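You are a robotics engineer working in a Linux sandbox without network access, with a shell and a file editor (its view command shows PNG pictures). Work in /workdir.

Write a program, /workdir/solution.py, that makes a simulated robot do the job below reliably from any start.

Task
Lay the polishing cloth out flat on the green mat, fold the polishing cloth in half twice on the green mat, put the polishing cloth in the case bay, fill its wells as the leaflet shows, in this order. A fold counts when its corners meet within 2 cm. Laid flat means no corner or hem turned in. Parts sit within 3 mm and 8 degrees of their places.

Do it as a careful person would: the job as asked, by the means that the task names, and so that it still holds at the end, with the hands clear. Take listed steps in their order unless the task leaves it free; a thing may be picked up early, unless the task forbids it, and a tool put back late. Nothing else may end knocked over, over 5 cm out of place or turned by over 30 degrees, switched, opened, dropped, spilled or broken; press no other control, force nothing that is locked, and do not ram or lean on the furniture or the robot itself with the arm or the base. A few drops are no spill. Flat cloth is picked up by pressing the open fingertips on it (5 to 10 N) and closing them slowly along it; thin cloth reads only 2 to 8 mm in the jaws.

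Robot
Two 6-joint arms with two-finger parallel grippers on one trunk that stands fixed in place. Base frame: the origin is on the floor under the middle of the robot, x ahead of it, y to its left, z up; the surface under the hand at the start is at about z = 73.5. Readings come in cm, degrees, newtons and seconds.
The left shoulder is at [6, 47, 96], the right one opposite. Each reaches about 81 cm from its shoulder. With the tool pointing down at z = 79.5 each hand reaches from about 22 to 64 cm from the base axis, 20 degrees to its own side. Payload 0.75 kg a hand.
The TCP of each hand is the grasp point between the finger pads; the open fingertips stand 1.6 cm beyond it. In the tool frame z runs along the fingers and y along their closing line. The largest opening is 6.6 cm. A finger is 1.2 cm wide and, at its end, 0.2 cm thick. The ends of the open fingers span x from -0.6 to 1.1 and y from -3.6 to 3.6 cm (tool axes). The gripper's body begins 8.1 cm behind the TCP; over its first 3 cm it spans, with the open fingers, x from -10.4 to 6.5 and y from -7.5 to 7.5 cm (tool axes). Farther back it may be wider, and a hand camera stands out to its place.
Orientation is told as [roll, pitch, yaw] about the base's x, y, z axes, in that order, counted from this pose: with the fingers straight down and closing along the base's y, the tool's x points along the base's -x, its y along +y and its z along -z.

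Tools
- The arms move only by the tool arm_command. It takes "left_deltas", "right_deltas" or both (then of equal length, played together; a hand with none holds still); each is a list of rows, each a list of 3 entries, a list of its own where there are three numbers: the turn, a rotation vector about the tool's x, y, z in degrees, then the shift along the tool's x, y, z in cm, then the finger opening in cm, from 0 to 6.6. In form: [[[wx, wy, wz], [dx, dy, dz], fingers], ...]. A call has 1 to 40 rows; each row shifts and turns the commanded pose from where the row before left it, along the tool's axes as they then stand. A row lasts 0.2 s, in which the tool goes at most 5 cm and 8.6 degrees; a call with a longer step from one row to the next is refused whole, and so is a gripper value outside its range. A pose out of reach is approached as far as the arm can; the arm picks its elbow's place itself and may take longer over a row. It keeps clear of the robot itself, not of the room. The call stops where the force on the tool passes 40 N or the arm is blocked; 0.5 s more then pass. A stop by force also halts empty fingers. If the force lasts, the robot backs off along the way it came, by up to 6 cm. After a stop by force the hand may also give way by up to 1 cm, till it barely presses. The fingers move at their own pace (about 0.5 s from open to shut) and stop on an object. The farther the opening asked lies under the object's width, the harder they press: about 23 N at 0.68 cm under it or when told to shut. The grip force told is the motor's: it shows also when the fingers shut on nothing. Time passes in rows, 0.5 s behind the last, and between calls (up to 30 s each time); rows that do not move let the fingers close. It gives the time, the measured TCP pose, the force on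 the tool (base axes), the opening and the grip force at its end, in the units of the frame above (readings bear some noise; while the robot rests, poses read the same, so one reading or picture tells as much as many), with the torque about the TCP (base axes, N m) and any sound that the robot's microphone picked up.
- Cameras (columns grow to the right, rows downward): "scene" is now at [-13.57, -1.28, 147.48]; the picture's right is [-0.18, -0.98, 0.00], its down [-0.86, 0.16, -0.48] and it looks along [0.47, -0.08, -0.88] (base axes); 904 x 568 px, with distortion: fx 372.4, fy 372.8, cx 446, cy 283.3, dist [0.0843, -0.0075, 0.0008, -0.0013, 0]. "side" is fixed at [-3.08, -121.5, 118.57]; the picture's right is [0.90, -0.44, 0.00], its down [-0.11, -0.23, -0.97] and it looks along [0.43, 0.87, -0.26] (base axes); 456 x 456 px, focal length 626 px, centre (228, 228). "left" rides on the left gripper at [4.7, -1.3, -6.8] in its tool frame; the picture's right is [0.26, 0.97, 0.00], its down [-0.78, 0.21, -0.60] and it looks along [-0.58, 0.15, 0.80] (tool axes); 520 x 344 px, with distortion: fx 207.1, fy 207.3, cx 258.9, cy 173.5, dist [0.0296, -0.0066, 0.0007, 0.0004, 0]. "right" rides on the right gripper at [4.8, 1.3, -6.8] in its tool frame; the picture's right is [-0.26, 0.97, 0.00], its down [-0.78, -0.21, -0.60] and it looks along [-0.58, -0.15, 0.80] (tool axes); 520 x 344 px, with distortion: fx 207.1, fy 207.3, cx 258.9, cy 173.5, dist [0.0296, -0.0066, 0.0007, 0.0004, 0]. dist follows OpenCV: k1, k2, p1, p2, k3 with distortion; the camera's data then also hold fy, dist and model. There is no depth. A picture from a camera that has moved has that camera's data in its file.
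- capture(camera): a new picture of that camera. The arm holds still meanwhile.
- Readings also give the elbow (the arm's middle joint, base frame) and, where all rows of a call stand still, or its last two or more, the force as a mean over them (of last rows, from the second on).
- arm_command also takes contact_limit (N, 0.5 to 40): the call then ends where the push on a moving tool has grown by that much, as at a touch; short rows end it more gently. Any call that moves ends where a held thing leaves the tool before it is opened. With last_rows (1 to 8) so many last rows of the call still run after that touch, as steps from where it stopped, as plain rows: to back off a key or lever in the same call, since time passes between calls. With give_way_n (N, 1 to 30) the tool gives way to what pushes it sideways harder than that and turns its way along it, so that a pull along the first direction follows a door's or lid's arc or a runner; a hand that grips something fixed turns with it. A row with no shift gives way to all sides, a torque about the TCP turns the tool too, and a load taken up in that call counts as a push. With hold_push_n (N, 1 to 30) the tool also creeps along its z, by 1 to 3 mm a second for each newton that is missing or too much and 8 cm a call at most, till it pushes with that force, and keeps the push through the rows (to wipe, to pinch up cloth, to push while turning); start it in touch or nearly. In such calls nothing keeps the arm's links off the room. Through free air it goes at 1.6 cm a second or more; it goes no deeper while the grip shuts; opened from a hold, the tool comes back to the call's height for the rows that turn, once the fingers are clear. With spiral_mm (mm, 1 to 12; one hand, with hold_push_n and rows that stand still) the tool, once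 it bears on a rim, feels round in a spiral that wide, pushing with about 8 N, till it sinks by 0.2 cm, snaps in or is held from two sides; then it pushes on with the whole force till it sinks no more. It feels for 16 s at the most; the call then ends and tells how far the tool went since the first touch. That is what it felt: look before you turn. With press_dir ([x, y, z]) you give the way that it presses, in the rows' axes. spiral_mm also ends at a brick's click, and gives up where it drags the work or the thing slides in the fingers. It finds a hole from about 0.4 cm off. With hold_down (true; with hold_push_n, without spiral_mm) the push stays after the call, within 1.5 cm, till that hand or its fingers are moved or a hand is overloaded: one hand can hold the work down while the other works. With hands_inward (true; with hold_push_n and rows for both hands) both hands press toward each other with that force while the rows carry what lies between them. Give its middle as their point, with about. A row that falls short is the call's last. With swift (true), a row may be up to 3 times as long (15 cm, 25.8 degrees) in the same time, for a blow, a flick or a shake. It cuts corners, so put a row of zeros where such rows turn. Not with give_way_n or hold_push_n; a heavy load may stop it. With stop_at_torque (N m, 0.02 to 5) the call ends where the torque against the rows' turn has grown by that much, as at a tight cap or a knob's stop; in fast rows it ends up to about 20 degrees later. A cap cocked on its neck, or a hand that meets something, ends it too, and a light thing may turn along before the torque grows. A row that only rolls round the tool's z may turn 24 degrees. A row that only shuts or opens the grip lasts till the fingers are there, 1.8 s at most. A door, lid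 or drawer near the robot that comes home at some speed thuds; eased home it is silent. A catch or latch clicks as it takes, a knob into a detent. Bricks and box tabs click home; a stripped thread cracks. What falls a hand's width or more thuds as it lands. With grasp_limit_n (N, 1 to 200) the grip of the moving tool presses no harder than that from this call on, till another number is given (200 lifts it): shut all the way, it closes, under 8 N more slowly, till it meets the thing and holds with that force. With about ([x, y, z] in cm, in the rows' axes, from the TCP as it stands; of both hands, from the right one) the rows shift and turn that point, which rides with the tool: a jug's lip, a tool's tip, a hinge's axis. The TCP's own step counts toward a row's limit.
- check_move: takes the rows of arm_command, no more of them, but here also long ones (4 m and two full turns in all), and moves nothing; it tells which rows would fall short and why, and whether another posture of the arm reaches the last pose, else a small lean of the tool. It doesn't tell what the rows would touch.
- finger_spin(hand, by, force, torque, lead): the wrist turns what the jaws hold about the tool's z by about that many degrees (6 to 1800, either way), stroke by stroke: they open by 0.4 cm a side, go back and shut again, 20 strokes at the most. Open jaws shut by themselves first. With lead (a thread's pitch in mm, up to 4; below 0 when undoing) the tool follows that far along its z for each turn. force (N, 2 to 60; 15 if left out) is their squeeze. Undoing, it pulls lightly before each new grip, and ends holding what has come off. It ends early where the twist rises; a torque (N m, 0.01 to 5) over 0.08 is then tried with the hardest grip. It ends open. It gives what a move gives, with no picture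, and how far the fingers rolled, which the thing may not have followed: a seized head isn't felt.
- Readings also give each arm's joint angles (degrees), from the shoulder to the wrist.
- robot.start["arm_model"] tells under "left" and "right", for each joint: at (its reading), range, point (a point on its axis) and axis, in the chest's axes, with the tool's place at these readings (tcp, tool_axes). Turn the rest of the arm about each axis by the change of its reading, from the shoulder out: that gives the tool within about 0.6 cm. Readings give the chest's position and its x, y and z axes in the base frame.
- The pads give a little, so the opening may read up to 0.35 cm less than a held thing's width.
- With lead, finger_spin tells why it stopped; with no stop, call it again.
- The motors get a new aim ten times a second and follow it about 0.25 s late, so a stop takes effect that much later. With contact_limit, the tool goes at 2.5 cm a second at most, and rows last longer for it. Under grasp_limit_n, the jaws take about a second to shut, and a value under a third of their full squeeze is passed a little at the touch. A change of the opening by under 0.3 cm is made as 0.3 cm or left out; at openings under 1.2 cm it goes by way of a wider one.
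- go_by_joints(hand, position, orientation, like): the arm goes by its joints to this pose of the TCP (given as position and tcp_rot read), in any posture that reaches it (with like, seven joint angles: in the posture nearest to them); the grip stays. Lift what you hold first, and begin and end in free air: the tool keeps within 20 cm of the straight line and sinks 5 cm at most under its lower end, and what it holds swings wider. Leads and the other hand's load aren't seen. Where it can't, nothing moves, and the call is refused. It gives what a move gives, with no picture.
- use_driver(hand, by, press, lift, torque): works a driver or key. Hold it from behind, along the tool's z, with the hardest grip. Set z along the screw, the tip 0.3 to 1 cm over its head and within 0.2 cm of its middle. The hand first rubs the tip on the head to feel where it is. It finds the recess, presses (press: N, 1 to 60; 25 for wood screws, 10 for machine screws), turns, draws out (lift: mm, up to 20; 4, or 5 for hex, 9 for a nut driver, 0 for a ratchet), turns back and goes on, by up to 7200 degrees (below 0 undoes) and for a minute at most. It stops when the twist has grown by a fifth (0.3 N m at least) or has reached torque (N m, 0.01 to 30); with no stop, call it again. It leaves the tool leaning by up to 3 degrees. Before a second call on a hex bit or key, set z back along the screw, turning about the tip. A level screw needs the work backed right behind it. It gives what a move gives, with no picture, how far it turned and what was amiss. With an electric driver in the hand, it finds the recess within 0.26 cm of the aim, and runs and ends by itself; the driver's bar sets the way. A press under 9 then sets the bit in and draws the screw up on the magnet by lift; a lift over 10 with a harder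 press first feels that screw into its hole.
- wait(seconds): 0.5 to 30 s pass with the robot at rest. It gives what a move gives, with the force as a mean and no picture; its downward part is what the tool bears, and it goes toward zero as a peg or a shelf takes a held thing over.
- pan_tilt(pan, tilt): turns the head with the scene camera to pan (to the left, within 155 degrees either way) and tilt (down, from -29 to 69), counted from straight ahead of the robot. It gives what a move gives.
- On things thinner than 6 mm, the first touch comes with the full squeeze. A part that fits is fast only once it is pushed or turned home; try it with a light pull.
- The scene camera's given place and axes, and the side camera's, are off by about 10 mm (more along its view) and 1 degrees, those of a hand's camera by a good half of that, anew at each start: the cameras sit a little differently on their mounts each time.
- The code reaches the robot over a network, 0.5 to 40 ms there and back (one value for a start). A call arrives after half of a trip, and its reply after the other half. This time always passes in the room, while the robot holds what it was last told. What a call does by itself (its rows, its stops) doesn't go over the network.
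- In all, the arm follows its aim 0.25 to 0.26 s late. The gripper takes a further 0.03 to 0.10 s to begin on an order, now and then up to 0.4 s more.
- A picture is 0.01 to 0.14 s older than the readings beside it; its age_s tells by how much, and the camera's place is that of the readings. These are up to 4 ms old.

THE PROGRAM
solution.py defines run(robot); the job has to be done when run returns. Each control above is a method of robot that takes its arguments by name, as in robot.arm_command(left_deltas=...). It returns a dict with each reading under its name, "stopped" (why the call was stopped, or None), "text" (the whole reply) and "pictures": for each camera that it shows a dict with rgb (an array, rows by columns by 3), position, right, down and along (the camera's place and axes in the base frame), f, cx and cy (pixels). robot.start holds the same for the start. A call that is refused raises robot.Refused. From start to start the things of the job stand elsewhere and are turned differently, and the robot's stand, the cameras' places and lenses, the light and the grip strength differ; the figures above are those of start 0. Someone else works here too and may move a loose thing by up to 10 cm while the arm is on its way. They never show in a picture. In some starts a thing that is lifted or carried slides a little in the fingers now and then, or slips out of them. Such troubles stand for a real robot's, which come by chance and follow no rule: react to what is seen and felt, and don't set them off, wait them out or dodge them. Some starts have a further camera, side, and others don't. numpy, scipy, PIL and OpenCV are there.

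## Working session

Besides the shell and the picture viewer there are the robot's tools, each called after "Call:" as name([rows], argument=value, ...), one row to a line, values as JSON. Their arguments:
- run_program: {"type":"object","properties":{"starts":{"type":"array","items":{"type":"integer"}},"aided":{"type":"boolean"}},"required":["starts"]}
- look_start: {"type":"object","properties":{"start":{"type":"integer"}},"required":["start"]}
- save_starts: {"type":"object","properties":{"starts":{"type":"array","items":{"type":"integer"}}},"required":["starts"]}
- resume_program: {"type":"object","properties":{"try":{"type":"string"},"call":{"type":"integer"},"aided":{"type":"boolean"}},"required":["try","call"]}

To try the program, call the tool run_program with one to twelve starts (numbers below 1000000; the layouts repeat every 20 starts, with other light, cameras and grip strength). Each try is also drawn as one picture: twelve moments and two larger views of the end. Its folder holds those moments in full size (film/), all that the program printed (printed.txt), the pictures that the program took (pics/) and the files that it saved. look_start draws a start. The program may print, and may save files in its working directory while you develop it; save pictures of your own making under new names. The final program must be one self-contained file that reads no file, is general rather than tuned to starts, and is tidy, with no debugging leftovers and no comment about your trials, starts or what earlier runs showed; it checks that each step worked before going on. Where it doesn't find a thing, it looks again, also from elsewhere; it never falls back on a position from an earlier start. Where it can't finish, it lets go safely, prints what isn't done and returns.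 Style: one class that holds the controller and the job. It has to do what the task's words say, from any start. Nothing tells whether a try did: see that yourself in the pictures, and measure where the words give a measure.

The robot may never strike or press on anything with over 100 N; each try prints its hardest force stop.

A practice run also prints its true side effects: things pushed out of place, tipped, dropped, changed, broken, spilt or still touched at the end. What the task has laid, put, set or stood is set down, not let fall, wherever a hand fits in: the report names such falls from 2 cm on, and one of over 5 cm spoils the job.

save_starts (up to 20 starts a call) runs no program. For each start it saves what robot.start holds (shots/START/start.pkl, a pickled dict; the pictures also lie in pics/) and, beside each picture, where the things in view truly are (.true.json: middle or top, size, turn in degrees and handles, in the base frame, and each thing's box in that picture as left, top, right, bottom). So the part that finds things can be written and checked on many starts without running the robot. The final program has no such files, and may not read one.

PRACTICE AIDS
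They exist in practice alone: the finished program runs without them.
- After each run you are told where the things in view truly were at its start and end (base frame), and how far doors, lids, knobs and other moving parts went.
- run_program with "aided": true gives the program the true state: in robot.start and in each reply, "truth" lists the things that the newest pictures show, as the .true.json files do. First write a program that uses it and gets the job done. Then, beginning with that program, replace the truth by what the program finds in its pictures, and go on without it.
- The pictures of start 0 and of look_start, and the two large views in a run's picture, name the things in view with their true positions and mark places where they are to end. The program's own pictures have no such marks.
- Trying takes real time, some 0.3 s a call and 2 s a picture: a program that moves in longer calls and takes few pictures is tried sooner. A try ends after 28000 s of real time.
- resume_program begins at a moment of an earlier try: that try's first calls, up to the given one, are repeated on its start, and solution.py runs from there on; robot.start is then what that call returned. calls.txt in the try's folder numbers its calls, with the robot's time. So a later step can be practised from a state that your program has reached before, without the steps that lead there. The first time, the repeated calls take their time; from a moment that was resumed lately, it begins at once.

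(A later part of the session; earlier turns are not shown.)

```bash
cd /workdir; cat src/90_job.py dev.py solution.py tmp/exp_v2.py; cat tmp/mk.py; cat tmp/ed.py; cat lg2.sh
```

```text
    # ---------------------------------------------------------------- the job

    def is_strip(self, sight):
        return 410 < sight["area"] < 485 and sight["sides"][0] < 16.7 and 27.5 < sight["sides"][1] < 31.8

    def is_square(self, sight):
        return 185 < sight["area"] < 255 and sight["sides"][1] < 17.5

    def cloth_in_bay(self):
        if not self.survey():
            return False
        bay = self.in_case(*BAY[:2], FLOOR_Z)
        outline = self.cloth_outline(self.look("scene"), bay, FLOOR_Z + 0.6)
        if outline is None:
            return False
        local = (outline[0] - bay) @ self.case_axes
        area = cv2.contourArea(local[:, :2].astype(np.float32))
        self.trace("in bay: area %.0f from %s to %s" % (area, local.min(0)[:2], local.max(0)[:2]), [])
        return area > 120 and np.abs(local[:, :2]).max() < 10.6

    def do_cloth(self):
        """Lay the cloth flat, fold it twice and stow it; a step that fails is tried again, or all from the start."""
        steps = ((self.is_flat, self.fold_once), (self.is_strip, self.fold_again), (self.is_square, self.stow_cloth))
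        for _ in range(3):
            stage, sight = 0, self.lay_flat()
            if sight is None:
                return False
            for _ in range(8):
                finished = steps[stage][1](sight)
                self.put_down()
                if stage == 2 and self.cloth_in_bay():
                    return True
                sight = self.see_cloth()
                if sight and finished and stage < 2 and steps[stage + 1][0](sight):
                    stage += 1
                elif not (sight and steps[stage][0](sight)):
                    break
        return False

    def fill_well(self, name):
        for _ in range(4):
            if self.survey() and name in self.places and self.take_part(name) and self.insert_part(name):
                self.seated.append(name)
                return True
            if self.held:
                return False
        return False

    def work(self):
        self.park()
        if not (self.calibrate_head() and all(map(self.calibrate_arm, HANDS)) and self.survey()):
            return
        if not self.do_cloth():
            return
        for name in PARTS:
            if not self.fill_well(name):
                return
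import glob,sys,time,pickle
_src=''.join(open(f).read() for f in sorted(glob.glob('/workdir/src/[0-9]*.py')))
exec(compile(_src,'/workdir/tmp/all.py','exec'))
try: open('/workdir/tmp/all.py','w').write(_src)
except OSError: pass
np.set_printoptions(precision=2,suppress=True,linewidth=200)
def rpy(R): return Rotation.from_matrix(R@TOOL_DOWN).as_euler('xyz',degrees=True)
import builtins
def print(*a,**k):
    with open('log.txt','a') as f: builtins.print(*a,**k,file=f)
class Spy:
    """Robot wrapper that keeps the truth and prints stops."""
    def __init__(s,robot):
        s.r=robot; s.start=robot.start; s.Refused=robot.Refused; s.truth=robot.start.get('truth'); s.n=0; s.clock=0
    def __getattr__(s,name):
        def call(**kw):
            r=getattr(s.r,name)(**kw); s.n+=1; s.clock=r.get('clock',s.clock)
            if name=='capture' and 'truth' in r: s.truth=r['truth']
            if r.get('stopped'): print(f'  [{s.n}] STOP',r['stopped'][:160])
            if name=='arm_command':
                for l in r['text'].split('\n'):
                    if not l.startswith(('left_','right_','clock','chest','head','left joints allow','right joints allow','truth','stops so far')) and not r.get('stopped') and l.strip(): print(f'  [{s.n}] TEXT',l[:250])
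            return r
        return call
class Dev(Job):
    def __init__(s,robot):
        super().__init__(Spy(robot)); s.k=0
    def thing(s,name):
        for t in s.robot.truth or []:
            if t['name']==name: return t
    def show(s,h,tag=''):
        r=s.reading; p,R=s.pose(h); a,B=s.aim(h)
        print(f"[{s.robot.n}] {tag} t={r['clock']} {h} aim {a} {rpy(B).round()} off {p-a} F {r[h+'_ft_force']} op {r[h+'_opening']} gf {r[h+'_grip_force']}")
    def offset(s):
        t=s.thing('green mat'); return s.mat-np.array(t['top']) if t else np.zeros(3)
    def corners(s):
        t=s.thing('polishing cloth'); return t and np.array(t['own_corners'])+s.offset()
    def topview(s,cam,x0=-26,x1=24,y0=-44,y1=46,res=0.125,z=73.8):
        X=np.stack(np.meshgrid(np.arange(x1,x0,-res)+s.mat[0],np.arange(y1,y0,-res)+s.mat[1],[z],indexing='ij'),-1)[:,:,0]
        im=np.clip(s.sample(cam['rgb'],s.project(cam,X)),0,255).astype(np.uint8)[...,::-1].copy()
        return im,lambda p:(int((s.mat[1]+y1-p[1])/res),int((s.mat[0]+x1-p[0])/res))
    def snap(s,tag,cam=None,marks=()):
        cam=cam or s.look('scene'); im,px=s.topview(cam); c=s.corners(); t=s.thing('polishing cloth')
        if c is not None:
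            for i,p in enumerate(c): cv2.circle(im,px(p),2,(255,0,0),-1); cv2.putText(im,str(i),px(p),0,.5,(255,255,255))
            print(f'[{s.robot.n}] SNAP {s.k} {tag} t={s.robot.clock}',(c-s.mat).round(1).tolist(),'top',t['top_z'],'open',t['lies_open'])
        for p,d in marks: cv2.circle(im,px(p),5,(0,255,255) if d<1.2 else (0,0,255),1)
        cv2.putText(im,f'{s.k} {tag}',(3,16),0,.6,(0,255,255),2); cv2.imwrite(f'top_{s.k:02d}.png',im)
        pickle.dump((tag,dict(cam,rgb=np.clip(cam['rgb'],0,255).astype(np.uint8)),s.mat,s.mat_axes,c,t),open(f'snap_{s.k:02d}.pkl','wb')); s.k+=1
        pickle.dump(({k:v for k,v in s.__dict__.items() if k!='robot' and not callable(v)},s.robot.n,s.robot.truth),open(f'state_{s.k-1:02d}.pkl','wb'))
        return cam
    @classmethod
    def restore(cls,robot,folder,k):
        s=cls.__new__(cls); d,n,t=pickle.load(open(f'/workdir/runs/{folder}/state_{k:02d}.pkl','rb')); s.__dict__.update(dict(dict(places={},seated=[],case=None,case_axes=np.eye(3),held=None,lean=0,lowest_at=None,true_corner=False),**d)); s.robot=Spy(robot); s.robot.n=n; s.robot.truth=t
        for h in HANDS:
            if norm(s.pose(h)[0]-s.aim(h)[0])>3: s.command[h]=s.read_tcp(h)
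        return s
    def setup(s):
        s.park(); assert s.calibrate_head()
        for h in HANDS: assert s.calibrate_arm(h); print(h,s.mount[h][0]-s.told_mount[h][0],[e for _,e in s.arm_errors[h]])
        print('mat',s.mat,rotvec(s.mat_axes),'offset',s.offset(),'head',s.head_error,s.gains)
    def side(s,tag):
        try: cv2.imwrite(f'side_{tag}.png',np.asarray(s.robot.capture(camera='side')['pictures']['side']['rgb'])[...,::-1])
        except Exception as e: pass
    def trace(s,tag,hands):
        r=s.reading
        print(f"[{s.robot.n}] {tag} t={r['clock']}",*[f"| {h[0]} at {(s.pose(h)[0]-s.mat).round(1)} lag {(s.aim(h)[0]-s.pose(h)[0]).round(1)} yaw {yaw_of(s.pose(h)[1]):.0f} lean {np.degrees(np.arccos(-s.pose(h)[1][2,2])):.0f} F {r[h+'_ft_force']} op {r[h+'_opening']} gf {r[h+'_grip_force']}" for h in hands])
        if tag in ('hang',): s.side(f'{s.robot.n:03d}')
    def see_cloth(s):
        s.park(); cam=s.look('scene'); look=s.look; park=s.park
        s.look=lambda n:cam; s.park=lambda:None
        try: r=super().see_cloth()
        finally: del s.look, s.park
        s.snap('see',cam,[(k['tip'],s.corner_doubt(k)) for k in r['corners']] if r else ())
        if r: print('    area %.0f sides %.1f %.1f over %.1f'%(r['area'],*r['sides'],s.overhang(r)),*[f"| {(k['tip']-s.mat)[:2].round(1)} y{k['yaw']:.0f} a{k['angle']:.0f} b{k['blunt']:.1f} r{k['runs'][0]:.0f},{k['runs'][1]:.0f} d{s.corner_doubt(k):.1f}" for k in r['corners'][:4]])
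        return r
    def shot(s,h,tag,centre=None,half=55,zoom=3):
        """Upright close-up from a hand's camera, saved as cu_NN.png."""
        cam=s.look(h); c=s.project(cam,s.pose(h)[0] if centre is None else centre)
        im=cv2.getRectSubPix(np.clip(255*(cam['rgb']/255)**0.7,0,255).astype(np.uint8),(2*half,2*half),tuple(np.clip(c,0,519).astype(float)))[::-1,::-1,::-1]
        im=cv2.resize(im,(250,250),interpolation=cv2.INTER_CUBIC); cv2.putText(im,tag,(3,14),0,.45,(0,255,255))
        cv2.imwrite(f'cu_{len(glob.glob("cu_*.png")):02d}.png',im)
    def look_away(s):
        s.park(); s.robot.pan_tilt(pan=150,tilt=-20)
def variant():
    import os
    n=len(glob.glob('/workdir/tmp/var_*')); open(f'/workdir/tmp/var_{n}','w').close(); return n
def near(cs,p): return min(cs,key=lambda k:norm((k['tip']-p)[:2]))
def view(s,name,tag,centre,half=14):
    """Crop of half cm round a point from any camera, saved as a close-up."""
    cam=s.camera_of(s.robot.capture(camera=name)['pictures'][name]) if name=='side' else s.look(name)
    c=s.project(cam,centre); n=int(cam['lens'][0,0]*half/((centre-cam['at'])@cam['axes'][:,2]))
    im=cv2.getRectSubPix(np.clip(255*(cam['rgb']/255)**0.8,0,255).astype(np.uint8),(2*n,2*n),tuple(c.astype(float)))[...,::-1]
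    if name in HANDS: im=im[::-1,::-1]
    im=cv2.resize(im,(250,250),interpolation=cv2.INTER_CUBIC); cv2.putText(im,tag,(3,14),0,.45,(0,255,255))
    cv2.imwrite(f'cu_{len(glob.glob("cu_*.png")):02d}.png',im)
def spread(s):
    c=s.corners(); print('SPREAD 3d %.2f 2d %.2f'%(norm(c[:,None]-c[None]).max(),norm((c[:,None]-c[None])[...,:2]).max()))
def truth(s):
    s.robot.capture(camera='scene'); return s.corners()
def save_pic(s,cam,tag):
    pickle.dump((dict(cam,rgb=np.clip(cam['rgb'],0,255).astype(np.uint8)),s.mat,s.mat_axes,s.corners(),s.reading[cam['name']+'_opening'] if cam['name'] in HANDS else 0),open(f'pic_{tag}.pkl','wb'))
def _debug(s,name,tag):
    cam=s.last_camera; im=np.clip(255*(cam['rgb']/255)**0.8,0,255).astype(np.uint8)[...,::-1].copy(); im=cv2.resize(im,None,fx=2,fy=2,interpolation=cv2.INTER_CUBIC)
    dot=lambda P,c:[cv2.circle(im,tuple((q*2+.5).round().astype(int).tolist()),0,c,-1) for q in np.clip(s.project(cam,P),-9,999)]
    for e in s.case_edges(cam): dot(e[0],(0,255,255))
    p,R=s.pose_behind(cam); f,a=p+R@s.held[0],R@s.held[1]; ring=np.array([turn(a*t)@unit(np.cross(a,vec(1,0,0))) for t in range(0,360,10)])
    for z,r,_ in PARTS[name]['rings']: dot(f+a*z+ring*r,(255,0,255))
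    im=im[::-1,::-1][190:,330:730].copy(); cv2.putText(im,name+' '+tag,(3,14),0,.5,(0,255,255)); cv2.imwrite(f'cu_{len(glob.glob("cu_*.png")):02d}.png',im)
    pickle.dump((name,tag,dict(cam,rgb=np.clip(cam['rgb'],0,255).astype(np.uint8)),{k:v for k,v in s.__dict__.items() if k not in('robot','last_camera') and not callable(v)}),open(f'dbg_{len(glob.glob("dbg_*.pkl")):02d}.pkl','wb'))
Dev.debug=_debug
def parts_truth(s):
    s.robot.capture(camera='scene'); c=s.thing('optics care case')
    print('case',c and (c['centre'],c['yaw']),*[(t['name'][:7],(np.array(t['centre'])-(c['centre'] if c else 0))[:2].round(1).tolist(),t['foot_top_z'][0],t['tilt']) for t in s.robot.truth if t['name'] in ('lens spray','dust blower','swab tube','dusting brush','grease pot','colour filter')])
def jac(s,h):
    m=s.robot.start['arm_model'][h]; q=np.array(s.reading[h+'_joint angles'])-m['at']; R=np.eye(3); t=np.zeros(3); cols=[]; p=s.read_tcp(h)[0]-s.robot.start['chest position']
    for i in range(7):
        a=R@np.array(m['axis'][i],float); o=R@np.array(m['point'][i],float)+t
        if i!=2: cols.append(np.r_[np.cross(a,p-o)*np.pi/180,a])
        D=turn(a*q[i]); R=D@R; t=D@(t-o)+o
    return np.array(cols).T
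_play=Job.play
def play(s,rows,**o):
    r=_play(s,rows,**o)
    if getattr(s,'jlog',None) is not None:
        h='right'; p,R=s.read_tcp(h); c,C=s.command[h]; J=jac(s,h)
        s.jlog.append((s.robot.n,np.array(s.reading[h+'_joint angles'])[[0,1,3,4,5,6]],np.linalg.solve(J,np.r_[c-p,rotvec(C@R.T)]),J,p,R,s.reading[h+'_ft_force']))
    return r
Dev.play=play
import os
START=int(os.getcwd().split('start')[-1]) if 'start' in os.getcwd() else int(os.environ.get('START',0))
def report(s,tag,sight):
    c=s.corners(); c=c[np.argsort([heading(p-c.mean(0))%360 for p in c])]
    print('R',tag,'a%.0f'%sight['area'],'lnrf',norm(np.roll(c,-1,0)-c).round(1),'diag',norm(c[:2]-c[2:]).round(1),'z',(c[:,2]-MAT_Z).round(1),'top %.1f'%(s.thing('polishing cloth')['top_z']-MAT_Z),'over %.1f'%s.overhang(sight),'#%d'%(s.k-1))
def hems(s,tag=''):
    c=s.corners(); c=c[np.argsort([wrap(heading(p-c.mean(0))+45) for p in c])]
    print('HEMS',tag,'near right far left',norm(np.roll(c,-1,0)-c).round(1),'z',(c[:,2]-MAT_Z).round(1),'x',(c[:,0]-s.mat[0]).round(1))
def strip_report(s,sight):
    c=s.corners(); c=c[np.argsort(c[:,1])]; out=[]
    for pair in (c[2:],c[:2]):
        lo,hi=pair[np.argsort(pair[:,2])]; out.append((hi-lo).round(1))
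    print('R fold1 top-lower left',out[0],'right',out[1],'hem',(c.mean(0)-s.mat).round(1),'sides',np.round(sight['sides'],1),'#%d'%(s.k-1))
def square_report(s,across):
    c=s.corners(); d=(c-c.mean(0))@turn(UP*across)
    print('R square along',d[:,0].round(1),'out',d[:,1].round(1),'z',(c[:,2]-MAT_Z).round(1),'SPREAD %.2f'%norm(c[:,None]-c[None]).max(),'#%d'%(s.k-1))
import sys; sys.path.insert(0,'/workdir')
from dev import *
from dev import print
import traceback
class X(Dev):
    def peek(s,tag):
        if tag=='down':
            if s.second: s.shot('left',tag,half=80)
        else:
            c=truth(s); p=(s.pose('left')[0]+s.pose('right')[0])/2; print('R',tag,((c-p)).round(1).tolist())
            if tag=='hung': s.shot('left',tag,half=110)
def run(robot):
    s=Dev.restore(robot,'081_start%d'%START,3); s.__class__=X; s.second=False; v=variant(); s.ALPHA=(10,10,0)[v]
    try:
        sight=s.see_cloth()
        if s.fold_once(sight):
            sight=s.see_cloth(); strip_report(s,sight); s.second=True
            ok=s.fold_again(sight); s.put_down(); s.see_cloth(); print('R',ok); square_report(s,s.across)
    except Exception: print(traceback.format_exc())
    finally: s.held=None; s.look_away()
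import sys; sys.path.insert(0,'/workdir')
from dev import *
from dev import print
import traceback
class X(Dev):
    def draw_out(self, sight):
        goal = self.drawing_goal(); hand='left'
        corner = min(sight["corners"], key=lambda c: min(self.corner_doubt(c), 4) / 2 + c["tip"] @ vec(1, 0.8, 0) / 3)
        if not self.VIRTUAL:
            if self.take_corners({hand: corner}): self.drag(hand)
            return
        point, axes = self.corner_spot(hand, corner, 2.6)
        self.approach({hand: (point + UP * 4.5, axes)}, OPEN)
        corner = self.corner_from_hand(hand, corner) or corner
        point, axes = self.corner_spot(hand, corner, 2.6)
        self.approach({hand: (point + UP * 4, axes)}, 2.6)
        self.touch_down({hand: (point, axes)}); self.trace('down',[hand])
        back = heading(point - goal)
        self.slide({hand: goal + toward(back) * 1.5}, np.clip(wrap(back - 15 - corner["yaw"]), -60, 60))
    def hem_to_take(self, sight):
        right = min(sight["corners"], key=lambda c: norm(c["tip"] - self.drawing_goal()))
        def cost(c):
            hem = c["tip"] - right["tip"]
            line = right["tip"] + hem * np.linspace(0.1, 0.9, 9)[:, None]
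            astray = norm(line[:, None] - sight["outline"]).min(1).max()
            ahead = np.cross(hem, sight["outline"].mean(0) - right["tip"])[2] < 0
            return min(self.corner_doubt(c), 4) + astray / 2 + abs(norm(hem) - 28.5) / 3 + 6 * ahead
        left = min(sight["corners"], key=cost)
        return cost(left), {"left": left, "right": right}, -1
    def take_corners(self, corners, inset=1.1):
        if len(corners) < 2 or not self.EDGE: return super().take_corners(corners, inset)
        corners = dict(corners)
        along = unit(at_height(corners["left"]["tip"] - corners["right"]["tip"], 0))
        def spot(h, more):
            c = corners[h]; hem = c["yaw"] - SIDE[h] * c["angle"] / -2
            inward = hem - SIDE[h] * 90
            return self.corner_spot(h, {"tip": c["tip"] + toward(hem) * (1.3 + more), "yaw": inward}, 0.6 + more / 2, 90), inward
        for more in (0, 0.4, 0.8):
            spots = {h: spot(h, more)[0] for h in corners if not self.holds_cloth(h)}
            if None in spots.values(): return False
            self.approach({h: (point + UP * 4.5, axes) for h, (point, axes) in spots.items()}, OPEN)
            for h in spots:
                corners[h] = self.corner_from_hand(h, corners[h]) or corners[h]
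                spots[h], inward = spot(h, more)
                if spots[h] is None: return False
                self.grip_turn[h] = yaw_of(spots[h][1]) - (inward + SIDE[h] * 45)
            self.approach({h: (point + UP * 4, axes) for h, (point, axes) in spots.items()}, 3 + 2 * more)
            self.pinch(spots)
            if all(self.holds_cloth(h) for h in corners): return True
        return False
    def laying_path(self, span, way=-1):
        y, height = self.laying_line() + max(0, span - CLOTH) / 2, CLOTH + 2.5
        brink = self.mat[0] - 28
        for end in self.mat[0] + 10 - np.arange(0, 15, 0.5):
            path = [self.hem_stations(x, y, z, span, -1, lean) for x, z, lean in (
                (self.mat[0] - 14, height, 25), (brink, height, 10), (brink, 20, 0), (brink + 12, 10, 0), (end - 9, 3, 0), (end - 2, 1, 0), (end, 0.5, 0))]
            if self.ways_along(path[-1:] * 2):
                return path if self.ways_along(path, 1) else None
    def lay_out(self, corners, way):
        way=-1
        path = self.take_corners(corners) and self.laying_path(CLOTH - 1, way)
        if not path:
            print('NOTE nopath'); return
        x, y, _ = (path[0]["left"][0] + path[0]["right"][0]) / 2
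        lifted = {h: (point + UP * 4, yaw, lean) for h, (point, yaw, lean) in zip(HANDS, map(self.station, HANDS))}
        gap = min(self.hand_gap() - 0.5, 25.5)
        if not (self.carry([lifted, self.hem_stations(x, y, CLOTH - 7, min(gap, 24), way, 25)], 3.5)
                and self.carry([self.hem_stations(x, y, CLOTH + 3, gap, way, 25)], 1.4)):
            return
        span = self.draw_taut(lambda span: self.hem_stations(x, y, CLOTH + 3, span, way, 25), gap + 1, 44, 3.1)
        self.trace("hang %.1f way %d" % (span, way), HANDS)
        if not all(self.holds_cloth(h) for h in HANDS):
            return
        path = self.laying_path(span + 0.8, way)
        if path and self.carry(path[:3], 3):
            self.carry(path[3:], 2.2)
        self.trace("laid", HANDS)
        if all(self.holds_cloth(h) and self.pose(h)[0][2] < MAT_Z + 3 for h in HANDS):
            self.let_go(*HANDS,opening=3.6)
    def sliding_axes(self, hand, start, end):
        far = max(start, end, key=lambda p: norm(p - self.shoulder[hand])); out = self.bearing(hand, far)
        for change in sorted(range(-90, 91, 15), key=abs):
            for lean in range(0, 47 - abs(change) // 3, 2):
                axes = turn(toward(out - 90) * lean) @ tool_axes(out + change)
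                if self.reaches(hand, far - UP * 1.2, axes, 1.5):
                    if min(self.clearance(p, axes, 0) for p in (start, end)) > 0.8: return axes
                    break
    def pull_corners(self, sight):
        corners = {h: self.box_corner(sight, 45 * SIDE[h]) for h in HANDS}
        near = {h: self.box_corner(sight, 135 * SIDE[h])["tip"] for h in HANDS}
        across = unit(at_height(near["left"] - near["right"], 0)); ahead = np.cross(across, UP)
        rest = max(0.5, self.mat[0] - 17.7 - min(p[0] for p in near.values()))
        middle = (near["left"] + near["right"]) / 2 + ahead * (29.6 + rest)
        goals = {h: middle + across * SIDE[h] * 15.2 for h in HANDS}
        def plan(h):
            for inset in np.arange(2.2, 9, 0.5):
                off = toward(corners[h]["yaw"]) * inset
                start, end = at_height(corners[h]["tip"] + off, MAT_Z), at_height(goals[h] - unit(ahead + across * SIDE[h]) * inset, MAT_Z)
                axes = self.sliding_axes(h, start, end)
                if axes is not None:
                    return start + UP * (0.1 + 0.49 * np.sin(np.radians(lean_of(axes)))), axes, end
        plans = {h: plan(h) for h in HANDS}
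        if None in plans.values(): print('NOTE noplan'); return
        self.approach({h: (p + UP * 6, a) for h, (p, a, _) in plans.items()}, OPEN)
        for h in HANDS:
            seen = self.corner_from_hand(h, corners[h])
            print('corner',h,(corners[h]['tip']-self.mat).round(1),seen and ((seen['tip']-self.mat).round(1),round(seen['yaw']),round(seen['angle'])),'goal',(goals[h]-self.mat).round(1))
            corners[h] = seen or corners[h]; plans[h] = plan(h) or plans[h]
        self.approach({h: (p + UP * 4.5, a) for h, (p, a, _) in plans.items()}, 0)
        self.touch_down({h: plans[h][:2] for h in HANDS}); self.trace('down',HANDS)
        self.slide({h: plans[h][2] for h in HANDS})
    def strip_spots(self, hem, fold):
        across = heading(hem - fold); options=[]
        def poses(hand, point, yaws, leans):
            for yaw, penalty in yaws:
                for lean in leans:
                    spot = at_height(point, MAT_Z + 0.1 + 0.49 * np.sin(np.radians(lean))), tool_axes(yaw, lean)
                    if self.reaches(hand, spot[0] - UP * 1.2, spot[1], 1.7) and self.clearance(*spot, 4.8) > 0.6:
                        yield penalty + lean / 4, spot
        if self.HEM_EDGE:
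            lefts = poses("left", hem - toward(across) * 1.0, [(across - 90 + k, abs(k) / 2) for k in (0, 10, 20)], (0, 10, 20, 30, 40))
            rights = list(poses("right", fold + toward(across) * 1.0, [(across + 90 - k, abs(k) / 3) for k in (0, 15, 30)], (10, 20, 30, 36, 42)))
        else:
            lefts = poses("left", hem, [(across - k, k / 2) for k in (0, 10, 20)], (0, 6, 12, 18, 24))
            rights = list(poses("right", fold + toward(across) * 1.6, [(across + k, k / 6) for k in (0, 15, 30, 45, 60)], (24, 30, 36, 42)))
        for a, left in lefts:
            for b, right in rights:
                apart = self.hands_apart(left, right)
                options.append((a + b + 12 * max(0, 3 - apart), apart, {"left": left, "right": right}))
        best = min(options, key=lambda o: o[0], default=None)
        if best: self.last_apart = (round(best[1], 1), {h: (round(yaw_of(p[1])), round(lean_of(p[1]))) for h, p in best[2].items()})
        return best and best[2]
    def take_strip(self, sight):
        hem, fold = ((self.box_corner(sight, way)["tip"] + self.box_corner(sight, -way)["tip"]) / 2 for way in (45, 135))
        across = unit(hem - fold)
        spots = self.strip_spots(hem, fold)
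        if spots is None: return False
        print('apart', self.last_apart)
        def hover(left, right, opening=4.6):
            return {h: (place, spots[h][1], opening) for h, place in (("left", left), ("right", right))}
        self.approach({h: place[:2] for h, place in hover(hem + UP * 12, fold + UP * 12 - across * 4).items()}, OPEN)
        hem = self.edge_near(self.look_placed("left"), hem, across)
        fold = self.edge_near(self.look_placed("right"), fold, across)
        if hem is None or fold is None: return False
        c=self.corners(); far=c[np.argsort(c[:,0])]; print('hem',(hem-self.mat).round(1),'fold',(fold-self.mat).round(1),'true',(c-self.mat).round(1).tolist())
        if not self.HEM_EDGE:
            self.play(self.route([hover(hem + UP * 4.5 - across * 1.8, fold + UP * 8 - across * 7)], 3))
            point = spots["left"][0] + across * ((hem - spots["left"][0]) @ across - 1.8)
            self.touch_down({"left": (point, spots["left"][1])})
            self.slide({"left": self.pose("left")[0] - across * 2})
        self.play(self.route([hover(hem + UP * 4, fold + UP * 4), {"left": (None, None, None)}], 3))
        was = hem
        hem, fold = self.edge_near(self.look("left"), hem, across), self.edge_near(self.look("right"), fold, across)
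        spots = None if hem is None or fold is None else self.strip_spots(hem - across * 0.2 * (not self.HEM_EDGE), fold)
        if spots is None: return False
        print('retreat %.1f' % ((was - hem) @ across), self.last_apart)
        if self.HEM_EDGE: self.grip({h: [3.4] for h in HANDS})
        self.across = heading(across)
        return self.pinch(spots)
    def fold_again(self, sight):
        if not self.take_strip(sight): return False
        held = {h: self.aim(h) for h in HANDS}; middle = at_height(held["left"][0] + held["right"][0], 2 * MAT_Z) / 2
        def poses(centre, across, z):
            rotation = turn(UP * (across - self.across))
            return {h: (at_height(centre + rotation @ (point - middle), MAT_Z + z), rotation @ axes, None) for h, (point, axes) in held.items()}
        def path(end, across):
            return [poses(middle, self.across, 8), poses(middle, self.across, 16)] + [poses(end + toward(across + 90) * back, across, z) for back, z in ((13, 17), (19, 15.5), (11, 8.3), (5, 3.5), (0, 1.3))]
        def cost(place):
            end, across = place
            square = np.array([end + toward(across) * side + toward(across + 90) * back for side in (-8, 8) for back in (-0.5, 15.2)])
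            ways = path(end, across)
            if np.abs((square - self.mat) @ self.mat_axes)[:, :2].max() > MAT / 2 - 0.2 or not all(self.reaches(h, *way[h][:2], 1) for way in ways for h in HANDS): return np.inf
            room = min(self.clearance(*way[h][:2], 3) for way in ways[-2:] for h in HANDS)
            return abs(across) / 10 - (end - self.mat) @ vec(0.6, 0.2, 0) + 40 * max(0, 1 - room)
        places = [(self.on_mat(x, y), across) for x in np.arange(-10, 1, 1.5) for y in range(-15, 3) for across in (0, 15, 30, 45)]
        end, across = min(places, key=cost)
        self.trace("square at %s %d cost %.0f" % (end - self.mat, across, cost((end, across))), [])
        ways = path(end, across)
        if not self.play(self.route(ways[:2], 1.5)): return False
        c=truth(self); print('R hung z',(c[:,2]-MAT_Z).round(1),'x',(c[:,0]-middle[0]).round(1),[self.reading[h+'_opening'] for h in HANDS]); view(self,'scene','hung',middle+UP*8,16)
        if not (self.play(self.route(ways[2:3], 2)) and self.play(self.route(ways[3:], 3))): return False
        self.trace("laid", HANDS)
        self.let_go(*HANDS, opening=2)
        return True
def run(robot):
    s=Dev(robot); s.__class__=X
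    try:
        s.setup(); s.survey(); v=START//20; s.VIRTUAL=v%2; s.EDGE=v//2%2; s.HEM_EDGE=v//4%2
        print('R variant virtual',s.VIRTUAL,'edge',s.EDGE,'hem_edge',s.HEM_EDGE)
        em=s.edge_middle; s.edge_middle=lambda c,m,i,a=0:em(c,m,i,0.8)
        s.draw_out(s.see_cloth()); s.put_down(); sight=s.see_cloth()
        s.lay_out(*s.hem_to_take(sight)[1:]); s.put_down(); sight=s.see_cloth(); report(s,'lay',sight)
        if sight['area']>700:
            for i in range(2):
                s.pull_corners(sight); sight=s.see_cloth(); report(s,'pull',sight)
                if sight['area']>848: break
            if s.fold_once(sight):
                sight=s.see_cloth(); c=s.corners(); d=np.sort(norm(c[:,None]-c[None]),1)[:,1]; print('R fold1',d,'x',(c[:,0]-s.mat[0]).round(1),'w %.1f'%sight['sides'][0],'#%d'%(s.k-1))
                ok=s.fold_again(sight); s.put_down(); s.see_cloth(); print('R',ok); spread(s)
    except Exception: print(traceback.format_exc())
    finally: s.held=None; s.look_away()
import sys; sys.path.insert(0,'/workdir')
from mock import *
s=mock_job('081_start391',[3,4,4]); s.survey(); s.peek=lambda t:None
sight=s.see_cloth(); print(s.fold_once(sight))
# move the mock strip's look so both edges are found
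sight=s.see_cloth(); print(s.fold_again(sight)); strip_report(s,sight); square_report(s,0)
print(open('log.txt').read()[-2500:])
def sub(p,a,b,n=1):
    p={'H':'src/00_head.py','A':'src/10_arms.py','C':'src/20_cams.py','CS':'src/30_cloth_sight.py','CH':'src/40_cloth_hand.py','FL':'src/45_flat.py','FO':'src/50_fold.py','S':'src/60_parts_sight.py','P':'src/70_parts.py','J':'src/90_job.py'}.get(p,p)
    t=open(p).read(); assert t.count(a)==n,(p,a,t.count(a)); open(p,'w').write(t.replace(a,b))
def put(p,name,text):
    """Replace the method name (with its decorator) by text."""
    import re
    p={'H':'src/00_head.py','A':'src/10_arms.py','C':'src/20_cams.py','CS':'src/30_cloth_sight.py','CH':'src/40_cloth_hand.py','FL':'src/45_flat.py','FO':'src/50_fold.py','S':'src/60_parts_sight.py','P':'src/70_parts.py','J':'src/90_job.py'}.get(p,p)
    t=open(p).read(); m=re.search(r'(    @staticmethod\n)?    def %s\(.*?(?=\n\n    (?:def |@|# -)|\Z)'%name,t,re.S); assert m,name
    new=t[:m.start()]+text.strip('\n')+t[m.end():] if text.strip() else t[:m.start()].rstrip('\n')+t[m.end():]
    open(p,'w').write(new.rstrip('\n')+'\n')
#!/bin/bash
cat runs/$1*/log.txt | grep -v '^    area' | sed 's/ F \[[^]]*\]//g; s/ gf [0-9.]*//g; s/ t=[0-9.]*//; s/  */ /g' | cut -c1-${2:-200}
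```

```bash
cd /workdir; ls runs | tail -32 | tr '\n' ' '; echo; grep -l SPREAD runs/*/log.txt | while read f; do echo "$f $(grep -h SPREAD $f | tr '\n' ' ' | cut -c1-220)"; done
```

```text
078_start108 078_start110 078_start114 079_start101 079_start103 079_start104 079_start105 079_start108 079_start114 080_start200 080_start201 080_start202 080_start206 080_start207 080_start208 080_start209 080_start211 081_start240 081_start262 081_start286 081_start307 081_start328 081_start349 081_start370 081_start391 082_start370 083_start370 084_start370 085_start391 086_start391 087_start391 088_start240 
runs/030_start0/log.txt SPREAD 3d 27.06 2d 27.05 
runs/031_start0/log.txt SPREAD 3d 12.94 2d 12.94 
runs/034_start0/log.txt SPREAD 3d 12.34 2d 12.33 
runs/038_start0/log.txt SPREAD 3d 24.57 2d 24.54 
runs/039_start0/log.txt SPREAD 3d 4.06 2d 4.05 
runs/040_start0/log.txt SPREAD 3d 6.44 2d 6.44 
runs/041_start0/log.txt SPREAD 3d 7.08 2d 7.00 
runs/043_start0/log.txt SPREAD 3d 7.81 2d 7.80 
runs/044_start0/log.txt SPREAD 3d 5.71 2d 5.71 
runs/045_start0/log.txt SPREAD 3d 29.11 2d 29.11 
runs/046_start0/log.txt SPREAD 3d 4.43 2d 4.31 
runs/052_start0/log.txt SPREAD 3d 6.62 2d 6.60 
runs/053_start0/log.txt SPREAD 3d 3.06 2d 3.04 
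runs/054_start0/log.txt SPREAD 3d 1.44 2d 1.30 
runs/055_start0/log.txt SPREAD 3d 2.99 2d 2.82 SPREAD 3d 6.18 2d 4.95 SPREAD 3d 3.77 2d 3.76 
runs/056_start0/log.txt SPREAD 3d 3.20 2d 3.01 SPREAD 3d 4.23 2d 4.19 SPREAD 3d 3.13 2d 3.13 
runs/057_start0/log.txt SPREAD 3d 2.08 2d 2.04 SPREAD 3d 2.16 2d 2.12 
runs/058_start0/log.txt SPREAD 3d 1.72 2d 1.53 SPREAD 3d 1.68 2d 1.48 
runs/059_start0/log.txt SPREAD 3d 1.56 2d 1.39 SPREAD 3d 1.56 2d 1.39 
runs/060_start0/log.txt SPREAD 3d 1.76 2d 1.61 SPREAD 3d 2.34 2d 2.26 
runs/061_start0/log.txt SPREAD 3d 11.11 2d 11.11 
runs/062_start0/log.txt SPREAD 3d 8.42 2d 8.42 
runs/063_start0/log.txt SPREAD 3d 2.53 2d 2.53 
runs/064_start0/log.txt SPREAD 3d 14.04 2d 13.62 
runs/065_start0/log.txt SPREAD 3d 2.56 2d 2.20 
runs/066_start0/log.txt SPREAD 3d 1.42 2d 1.08 
runs/067_start0/log.txt SPREAD 3d 1.68 2d 1.66 SPREAD 3d 1.50 2d 1.50 
runs/081_start240/log.txt SPREAD 3d 18.78 2d 18.78 
runs/081_start370/log.txt SPREAD 3d 3.04 2d 2.98 
runs/081_start391/log.txt SPREAD 3d 3.81 2d 3.81 
runs/085_start391/log.txt R square along [-1.6  0.3  0.6  0.7] out [ 2.5 -2.3 -1.   0.8] z [0.1 0.1 0.1 0.1] SPREAD 5.16 #6 
runs/087_start391/log.txt R square along [ -1.3 -10.3   5.5   6.1] out [ 3.6 -0.3 -1.8 -1.5] z [0.6 0.1 1.1 1.7] SPREAD 16.53 #6 
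runs/088_start240/log.txt R square along [-0.2 -0.   0.1  0.2] out [ 14.6 -14.  -14.1  13.5] z [0.1 0.1 0.6 0.7] SPREAD 28.72 #6 
```

```bash
cd /workdir; ./lg2.sh 087 260; ./lg2.sh 088 260
```

```text
[102] SNAP 4 see [[-18.0, 14.2, 0.1], [-16.5, -14.9, 0.2], [12.7, -13.8, 0.1], [11.5, 15.4, 0.6]] top 74.4 open 0.98
[104] edge 29.54
[105] edge 29.47
[115] down off [array([-0.09, 0.1 , 0.12]), array([ 0.12, 0.23, -0.04])]
[118] pinch | l at [-3.2 13.1 1.7] lag [0.6 0.2 1. ] yaw -97 lean 2 op 0.23 | r at [ -1.8 -13.8 0.9] lag [0.6 0.1 1.9] yaw 83 lean 13 op 0.29
[118] strip at [-16.6 -3. 0. ] cost 18
[125] laid | l at [-16.4 10.5 1.4] lag [-0.2 0.1 -0.4] yaw -90 lean 1 op 0.21 | r at [-16.5 -16.5 1.3] lag [-0.1 -0.1 -0.3] yaw 90 lean 0 op 0.23
[129] SNAP 5 see [[-3.3, 11.7, 0.1], [-3.5, -17.5, 0.1], [-3.6, -17.9, 0.2], [-3.3, 11.6, 0.8]] top 74.5 open 0.51
R fold1 top-lower left [ 0. -0.1 0.7] right [-0.1 -0.4 0.1] hem [-3.4 -3. 0.3] sides [15.4 30. ] #5
[131] edge 29.84
[132] edge 29.76
[132] scene [-2.54 -2.97 0.1 ] [-17.85 -3.32 0.1 ] seen [array([-3.1 , -3.04, 0.1 ]), array([-17.6 , -3.31, 0.1 ])]
[135] hem [-3.05 -3.03 0.1 ] fold [-17.68 -3.31 0.1 ] width 14.63
[144] down off [array([ 0.36, -0.13, 0.17]), array([0.17, 0.09, 0.17])]
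[148] pinch | l at [-2.9 -2.7 1.7] lag [-0.1 -0.3 1. ] yaw 1 lean 1 op 0.27 | r at [-16. -3.6 1.6] lag [-0.2 0.3 1.3] yaw 1 lean 26 op 0.27
[148] apart 3.0 | l at [-2.9 -2.7 1.7] lag [-0.1 -0.3 1. ] yaw 1 lean 1 op 0.27 | r at [-16. -3.6 1.6] lag [-0.2 0.3 1.3] yaw 1 lean 26 op 0.27
[148] square at [-1.5 -0.01 0. ] 45 cost 5
R hung [[3.6, 6.4, -14.3], [-1.2, -5.3, -14.3], [6.2, -0.7, -13.0], [6.0, 2.0, -13.2]]
[153] laid | l at [3.2 4.6 1.7] lag [-0. 0. -0.4] yaw 45 lean 1 op 0.27 | r at [-7.3 -3.4 1.6] lag [ 1.1 -1.3 -0.3] yaw 45 lean 27 op 0.21
R laid [[-11.7, 12.1, -0.9], [-15.4, 2.8, -1.6], [-3.2, 12.9, -0.6], [-2.9, 13.6, 0.0]]
[158] SNAP 6 see [[-13.7, 12.5, 0.6], [-17.4, 3.4, 0.1], [-5.2, 13.5, 1.1], [-4.9, 14.1, 1.7]] top 77.1 open 0.34
R True
R square along [ -1.3 -10.3 5.5 6.1] out [ 3.6 -0.3 -1.8 -1.5] z [0.6 0.1 1.1 1.7] SPREAD 16.53 #6
[90] SNAP 4 see [[-18.6, 14.7, 0.1], [-16.3, -14.2, 0.3], [13.2, -12.8, 0.5], [11.0, 16.7, 0.6]] top 74.3 open 1.0
[92] edge 29.79
[93] edge 29.62
[103] down off [array([ 0.09, -0.14, 0.05]), array([ 0.01, -0.22, 0.03])]
[106] pinch | l at [-3.7 14.3 1.5] lag [0.7 0.1 1.2] yaw -96 lean 2 op 0.24 | r at [ -1.7 -12.9 0.9] lag [0.6 0.3 1.9] yaw 85 lean 4 op 0.21
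[106] strip at [-15.8 1. 0. ] cost 16
[113] laid | l at [-15.8 14.8 1.2] lag [-0. -0. -0.2] yaw -90 lean 1 op 0.24 | r at [-15.5 -13.1 1.2] lag [-0.3 0.3 -0.2] yaw 90 lean 1 op 0.21
[117] SNAP 5 see [[-2.9, 16.0, 0.1], [-2.5, -12.9, 0.1], [-2.5, -13.6, 0.7], [-2.7, 15.9, 0.7]] top 74.5 open 0.52
R fold1 top-lower left [ 0.2 -0.1 0.6] right [ 0. -0.7 0.6] hem [-2.6 1.3 0.4] sides [15.2 30.1] #5
[119] edge 30.03
[120] edge 30.39
[120] scene [-2.16 1.25 0.1 ] [-17.06 0.97 0.1 ] seen [array([-2.38, 1.3 , 0.1 ]), array([-17.01, 1.1 , 0.1 ])]
[123] hem [-2.28 1.3 0.1 ] fold [-17.03 1.1 0.1 ] width 14.75
[132] down off [array([ 0.38, -0.25, 0.13]), array([0.2 , 0.02, 0.21])]
[136] pinch | l at [-2.3 1.6 1.4] lag [ 0. -0.3 1.3] yaw 1 lean 1 op 0.0 | r at [-15.6 0.8 1.5] lag [0.1 0.4 1.4] yaw 2 lean 26 op 0.24
[140] SNAP 6 see [[-4.2, 15.7, 0.1], [-3.5, -12.9, 0.1], [-3.4, -13.0, 0.6], [-3.8, 14.6, 0.7]] top 76.4 open 0.48
R False
R square along [-0.2 -0. 0.1 0.2] out [ 14.6 -14. -14.1 13.5] z [0.1 0.1 0.6 0.7] SPREAD 28.72 #6
```

```bash
cd /workdir; ls runs/067_start0 runs/059_start0 | head -60; ./lg2.sh 067 240 | tail -32; ./lg2.sh 066 240 | tail; ./lg2.sh 059 240 | tail -12
```

```text
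runs/059_start0:
calls.txt
cu_00.png
cu_01.png
cu_02.png
cu_03.png
cu_04.png
film
film.png
log.txt
pics
printed.txt
snap_14.pkl
snap_15.pkl
snap_16.pkl
solution.py
state_14.pkl
state_15.pkl
state_16.pkl
top_14.png
top_15.png
top_16.png

runs/067_start0:
calls.txt
cu_00.png
cu_01.png
film
film.png
log.txt
pics
printed.txt
snap_00.pkl
snap_01.pkl
snap_02.pkl
snap_03.pkl
snap_04.pkl
snap_05.pkl
snap_06.pkl
solution.py
state_00.pkl
state_01.pkl
state_02.pkl
state_03.pkl
state_04.pkl
state_05.pkl
state_06.pkl
top_00.png
top_01.png
top_02.png
top_03.png
top_04.png
top_05.png
top_06.png
[15] draw out [-14.31 19.26 0.1 ]
[28] pinch | l at [-14. 18.9 2. ] lag [0.2 0.2 0.4] yaw 8 lean 1 op 0.17
[29] dragged | l at [-14.5 -1. 0.4] lag [-0.2 -0.1 -0.1] yaw 82 lean 6 op 0.17
[34] SNAP 1 see [[-5.6, 28.4, 1.8], [-11.1, 25.7, -0.1], [-15.3, -1.4, 1.8], [0.7, 20.6, -0.1]] top 79.1 open 0.31
[49] pinch | l at [-0.9 19.8 1.5] lag [0.4 0.2 0.9] yaw 38 lean 1 op 0.17 | r at [-15.1 -0.2 1.3] lag [0.2 0.3 1.3] yaw 67 lean 1 op 0.15
[55] hang 25.1 | l at [-11.6 15.3 32.5] lag [0.6 1. 0.4] yaw 44 lean 25 op 0.12 | r at [-11.6 -10.3 32.5] lag [ 0.5 -1. 0.5] yaw 136 lean 25 op 0.15
[57] laid | l at [10.9 14.1 1. ] lag [ 0.2 0.9 -0.7] yaw 45 lean 26 op 0.1 | r at [ 10.6 -10. 0.2] lag [ 0.4 -0. 0.1] yaw 135 lean 19 op 0.15
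[61] SNAP 2 see [[-17.2, 18.3, 0.1], [-16.4, -11.0, 0.2], [11.0, -11.2, 1.6], [10.5, 14.9, 0.1]] top 76.7 open 0.88
[75] pinch | l at [-17.2 17.1 2.1] lag [ 0.2 -0. 0.5] yaw -52 lean 1 op 0.12 | r at [-15.7 -10.4 1.9] lag [-0. 0.4 0.7] yaw 48 lean 1 op 0.1
[86] hang 28.4 | l at [ 2.6 16.9 32. ] lag [0.4 1.2 1. ] yaw -46 lean 26 op 0.12 | r at [ 2.6 -12. 31.9] lag [ 0.4 -1.1 1.1] yaw 46 lean 24 op 0.1
[88] laid | l at [-15. 16.1 1. ] lag [-0.5 0.5 -0.7] yaw -45 lean 1 op 0.12 | r at [-14.8 -11.7 0.8] lag [-0.7 -0. -0.5] yaw 45 lean 1 op 0.1
[92] SNAP 3 see [[-15.1, 16.6, 0.7], [-15.2, -12.1, 0.2], [14.3, -13.1, 0.3], [14.1, 16.8, 0.9]] top 74.9 open 0.98
[94] edge 29.07
[94] middle [ 0.36 16.56 0.1 ] [-0.38 16.64 0.1 ]
[95] edge 29.70
[95] middle [ -0.13 -12.59 0.1 ] [ -0.61 -12.57 0.1 ]
[107] pinch | l at [-0.6 15.3 1.6] lag [0.2 0.2 1.1] yaw -91 lean 1 op 0.28 | r at [ -1. -11.8 1.3] lag [0.4 0.3 1.4] yaw 89 lean 2 op 0.28
[107] strip at [-16.8 3. 0. ] cost 53
[114] laid | l at [-16.8 16.3 1.4] lag [-0. 0.4 -0.4] yaw -90 lean 1 op 0.28 | r at [-16.7 -10.9 1.2] lag [-0.1 0.1 -0.2] yaw 90 lean 1 op 0.28
[118] SNAP 4 see [[-3.6, 17.9, 0.4], [-3.3, -11.7, 0.2], [-3.3, -12.0, 0.7], [-3.5, 17.6, 1.1]] top 74.8 open 0.53
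RESULT fold1 0.77
[134] slid [-1.36 0.08 -0.02]
 [136] TEXT right hand out of reach, approached as far as the arm can: row 2 (row 2: the arm would meet the other arm; short by 1.8 cm and 0.0 degrees)
 [139] TEXT right hand out of reach, approached as far as the arm can: row 1 (row 1: the arm would meet the other arm; short by 1.0 cm and 0.0 degrees)
 [140] TEXT right hand out of reach, approached as far as the arm can: row 1 (row 1: the arm would meet the other arm; short by 1.2 cm and 0.0 degrees)
 [141] TEXT right hand out of reach, approached as far as the arm can: row 1 (row 1: the arm would meet the other arm; short by 1.0 cm and 0.0 degrees)
 [142] TEXT right hand out of reach, approached as far as the arm can: row 1 (row 1: the arm would meet the other arm; short by 1.1 cm and 0.0 degrees)
 [143] TEXT right hand out of reach, approached as far as the arm can: row 1 (row 1: the arm would meet the other arm; short by 1.2 cm and 0.0 degrees)
 [144] TEXT right hand out of reach, approached as far as the arm can: row 1 (row 1: the arm would meet the other arm; short by 1.2 cm and 0.0 degrees)
 [147] TEXT right hand out of reach, approached as far as the arm can: row 8 (row 8: the arm would meet the other arm; short by 0.4 cm and 0.0 degrees)
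[148] pinch | l at [-3.4 2.9 1.6] lag [-0.3 0.1 0.1] yaw -0 lean 27 op 0.17 | r at [-16.8 2.3 1.2] lag [-0.5 -0.1 -0.2] yaw 1 lean 40 op 0.0
RESULT fold2 failed
[186] up | l at [-4.1 -2.2 1.6] lag [ 0.2 -0.7 1.6] yaw 1 lean 9 op 0.26 | r at [-16.6 -3.4 1.8] lag [0.1 0.4 1.5] yaw 1 lean 24 op 0.19
[189] SNAP 10 both [[-3.7, 10.7, 0.5], [-3.3, -15.2, 0.1], [-3.5, -15.6, 0.7], [-4.4, 10.0, 1.1]] top 77.3 open 0.44
[190] lifted | l at [-3.8 -2.5 16.5] lag [-0.1 -0.3 0.6] yaw 1 lean 10 op 0.26 | r at [-16.5 -3.5 15.5] lag [0. 0.4 1.8] yaw 1 lean 24 op 0.19
True
[192] SNAP 11 hung [[-4.7, 10.5, 2.6], [-5.3, 9.1, 2.8], [-4.8, 9.3, 3.0], [-5.4, 10.7, 3.1]] top 91.4 open 0.09
True
[194] laid | l at [ 2.6 -1.2 1.6] lag [-0.2 -0.1 -0.3] yaw 30 lean 14 op 0.26 | r at [-8.8 -6.9 0.8] lag [ 0.4 -0.7 0.5] yaw 31 lean 25 op 0.19
[196] SNAP 12 laid [[-3.8, 10.4, 0.5], [-4.4, 9.5, 0.3], [-4.2, 9.4, 0.1], [-4.3, 10.2, 1.2]] top 76.3 open 0.25
[200] SNAP 13 see [[-3.9, 10.4, 0.6], [-4.5, 9.5, 0.3], [-4.3, 9.4, 0.1], [-4.4, 10.3, 1.2]] top 76.1 open 0.26
SPREAD 3d 1.42 2d 1.08
[200] SNAP 14 see [[-2.0, 0.7, 0.4], [-2.6, 1.0, 0.3], [-2.3, 1.2, 0.7], [-2.2, -0.1, 0.1]] top 75.9 open 0.26
edge -0.62 31
2 [ 0. 0. -1.] [ 0.99 0.16 -0. ]
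[210] pressed | r at [-15.4 -7.1 0.4] lag [-0.3 -0.4 -1. ] yaw 9 lean 0 op 3.55
 [214] STOP stopped in row 6 (right hand): the held thing left the tool; the commanded pose is now the measured one
[214] up | r at [-15.4 -7.6 1.6] lag [0. 0. 0.] yaw 9 lean 2 op 0.0
[217] SNAP 15 up [[-2.0, 0.6, 0.4], [-2.5, 1.0, 0.3], [-2.7, 1.2, 0.8], [-2.2, -0.1, 0.1]] top 75.7 open 0.26
SPREAD 3d 1.56 2d 1.39
[223] SNAP 16 end [[-2.0, 0.6, 0.4], [-2.5, 1.0, 0.3], [-2.7, 1.2, 0.8], [-2.2, -0.1, 0.1]] top 75.7 open 0.26
SPREAD 3d 1.56 2d 1.39
```

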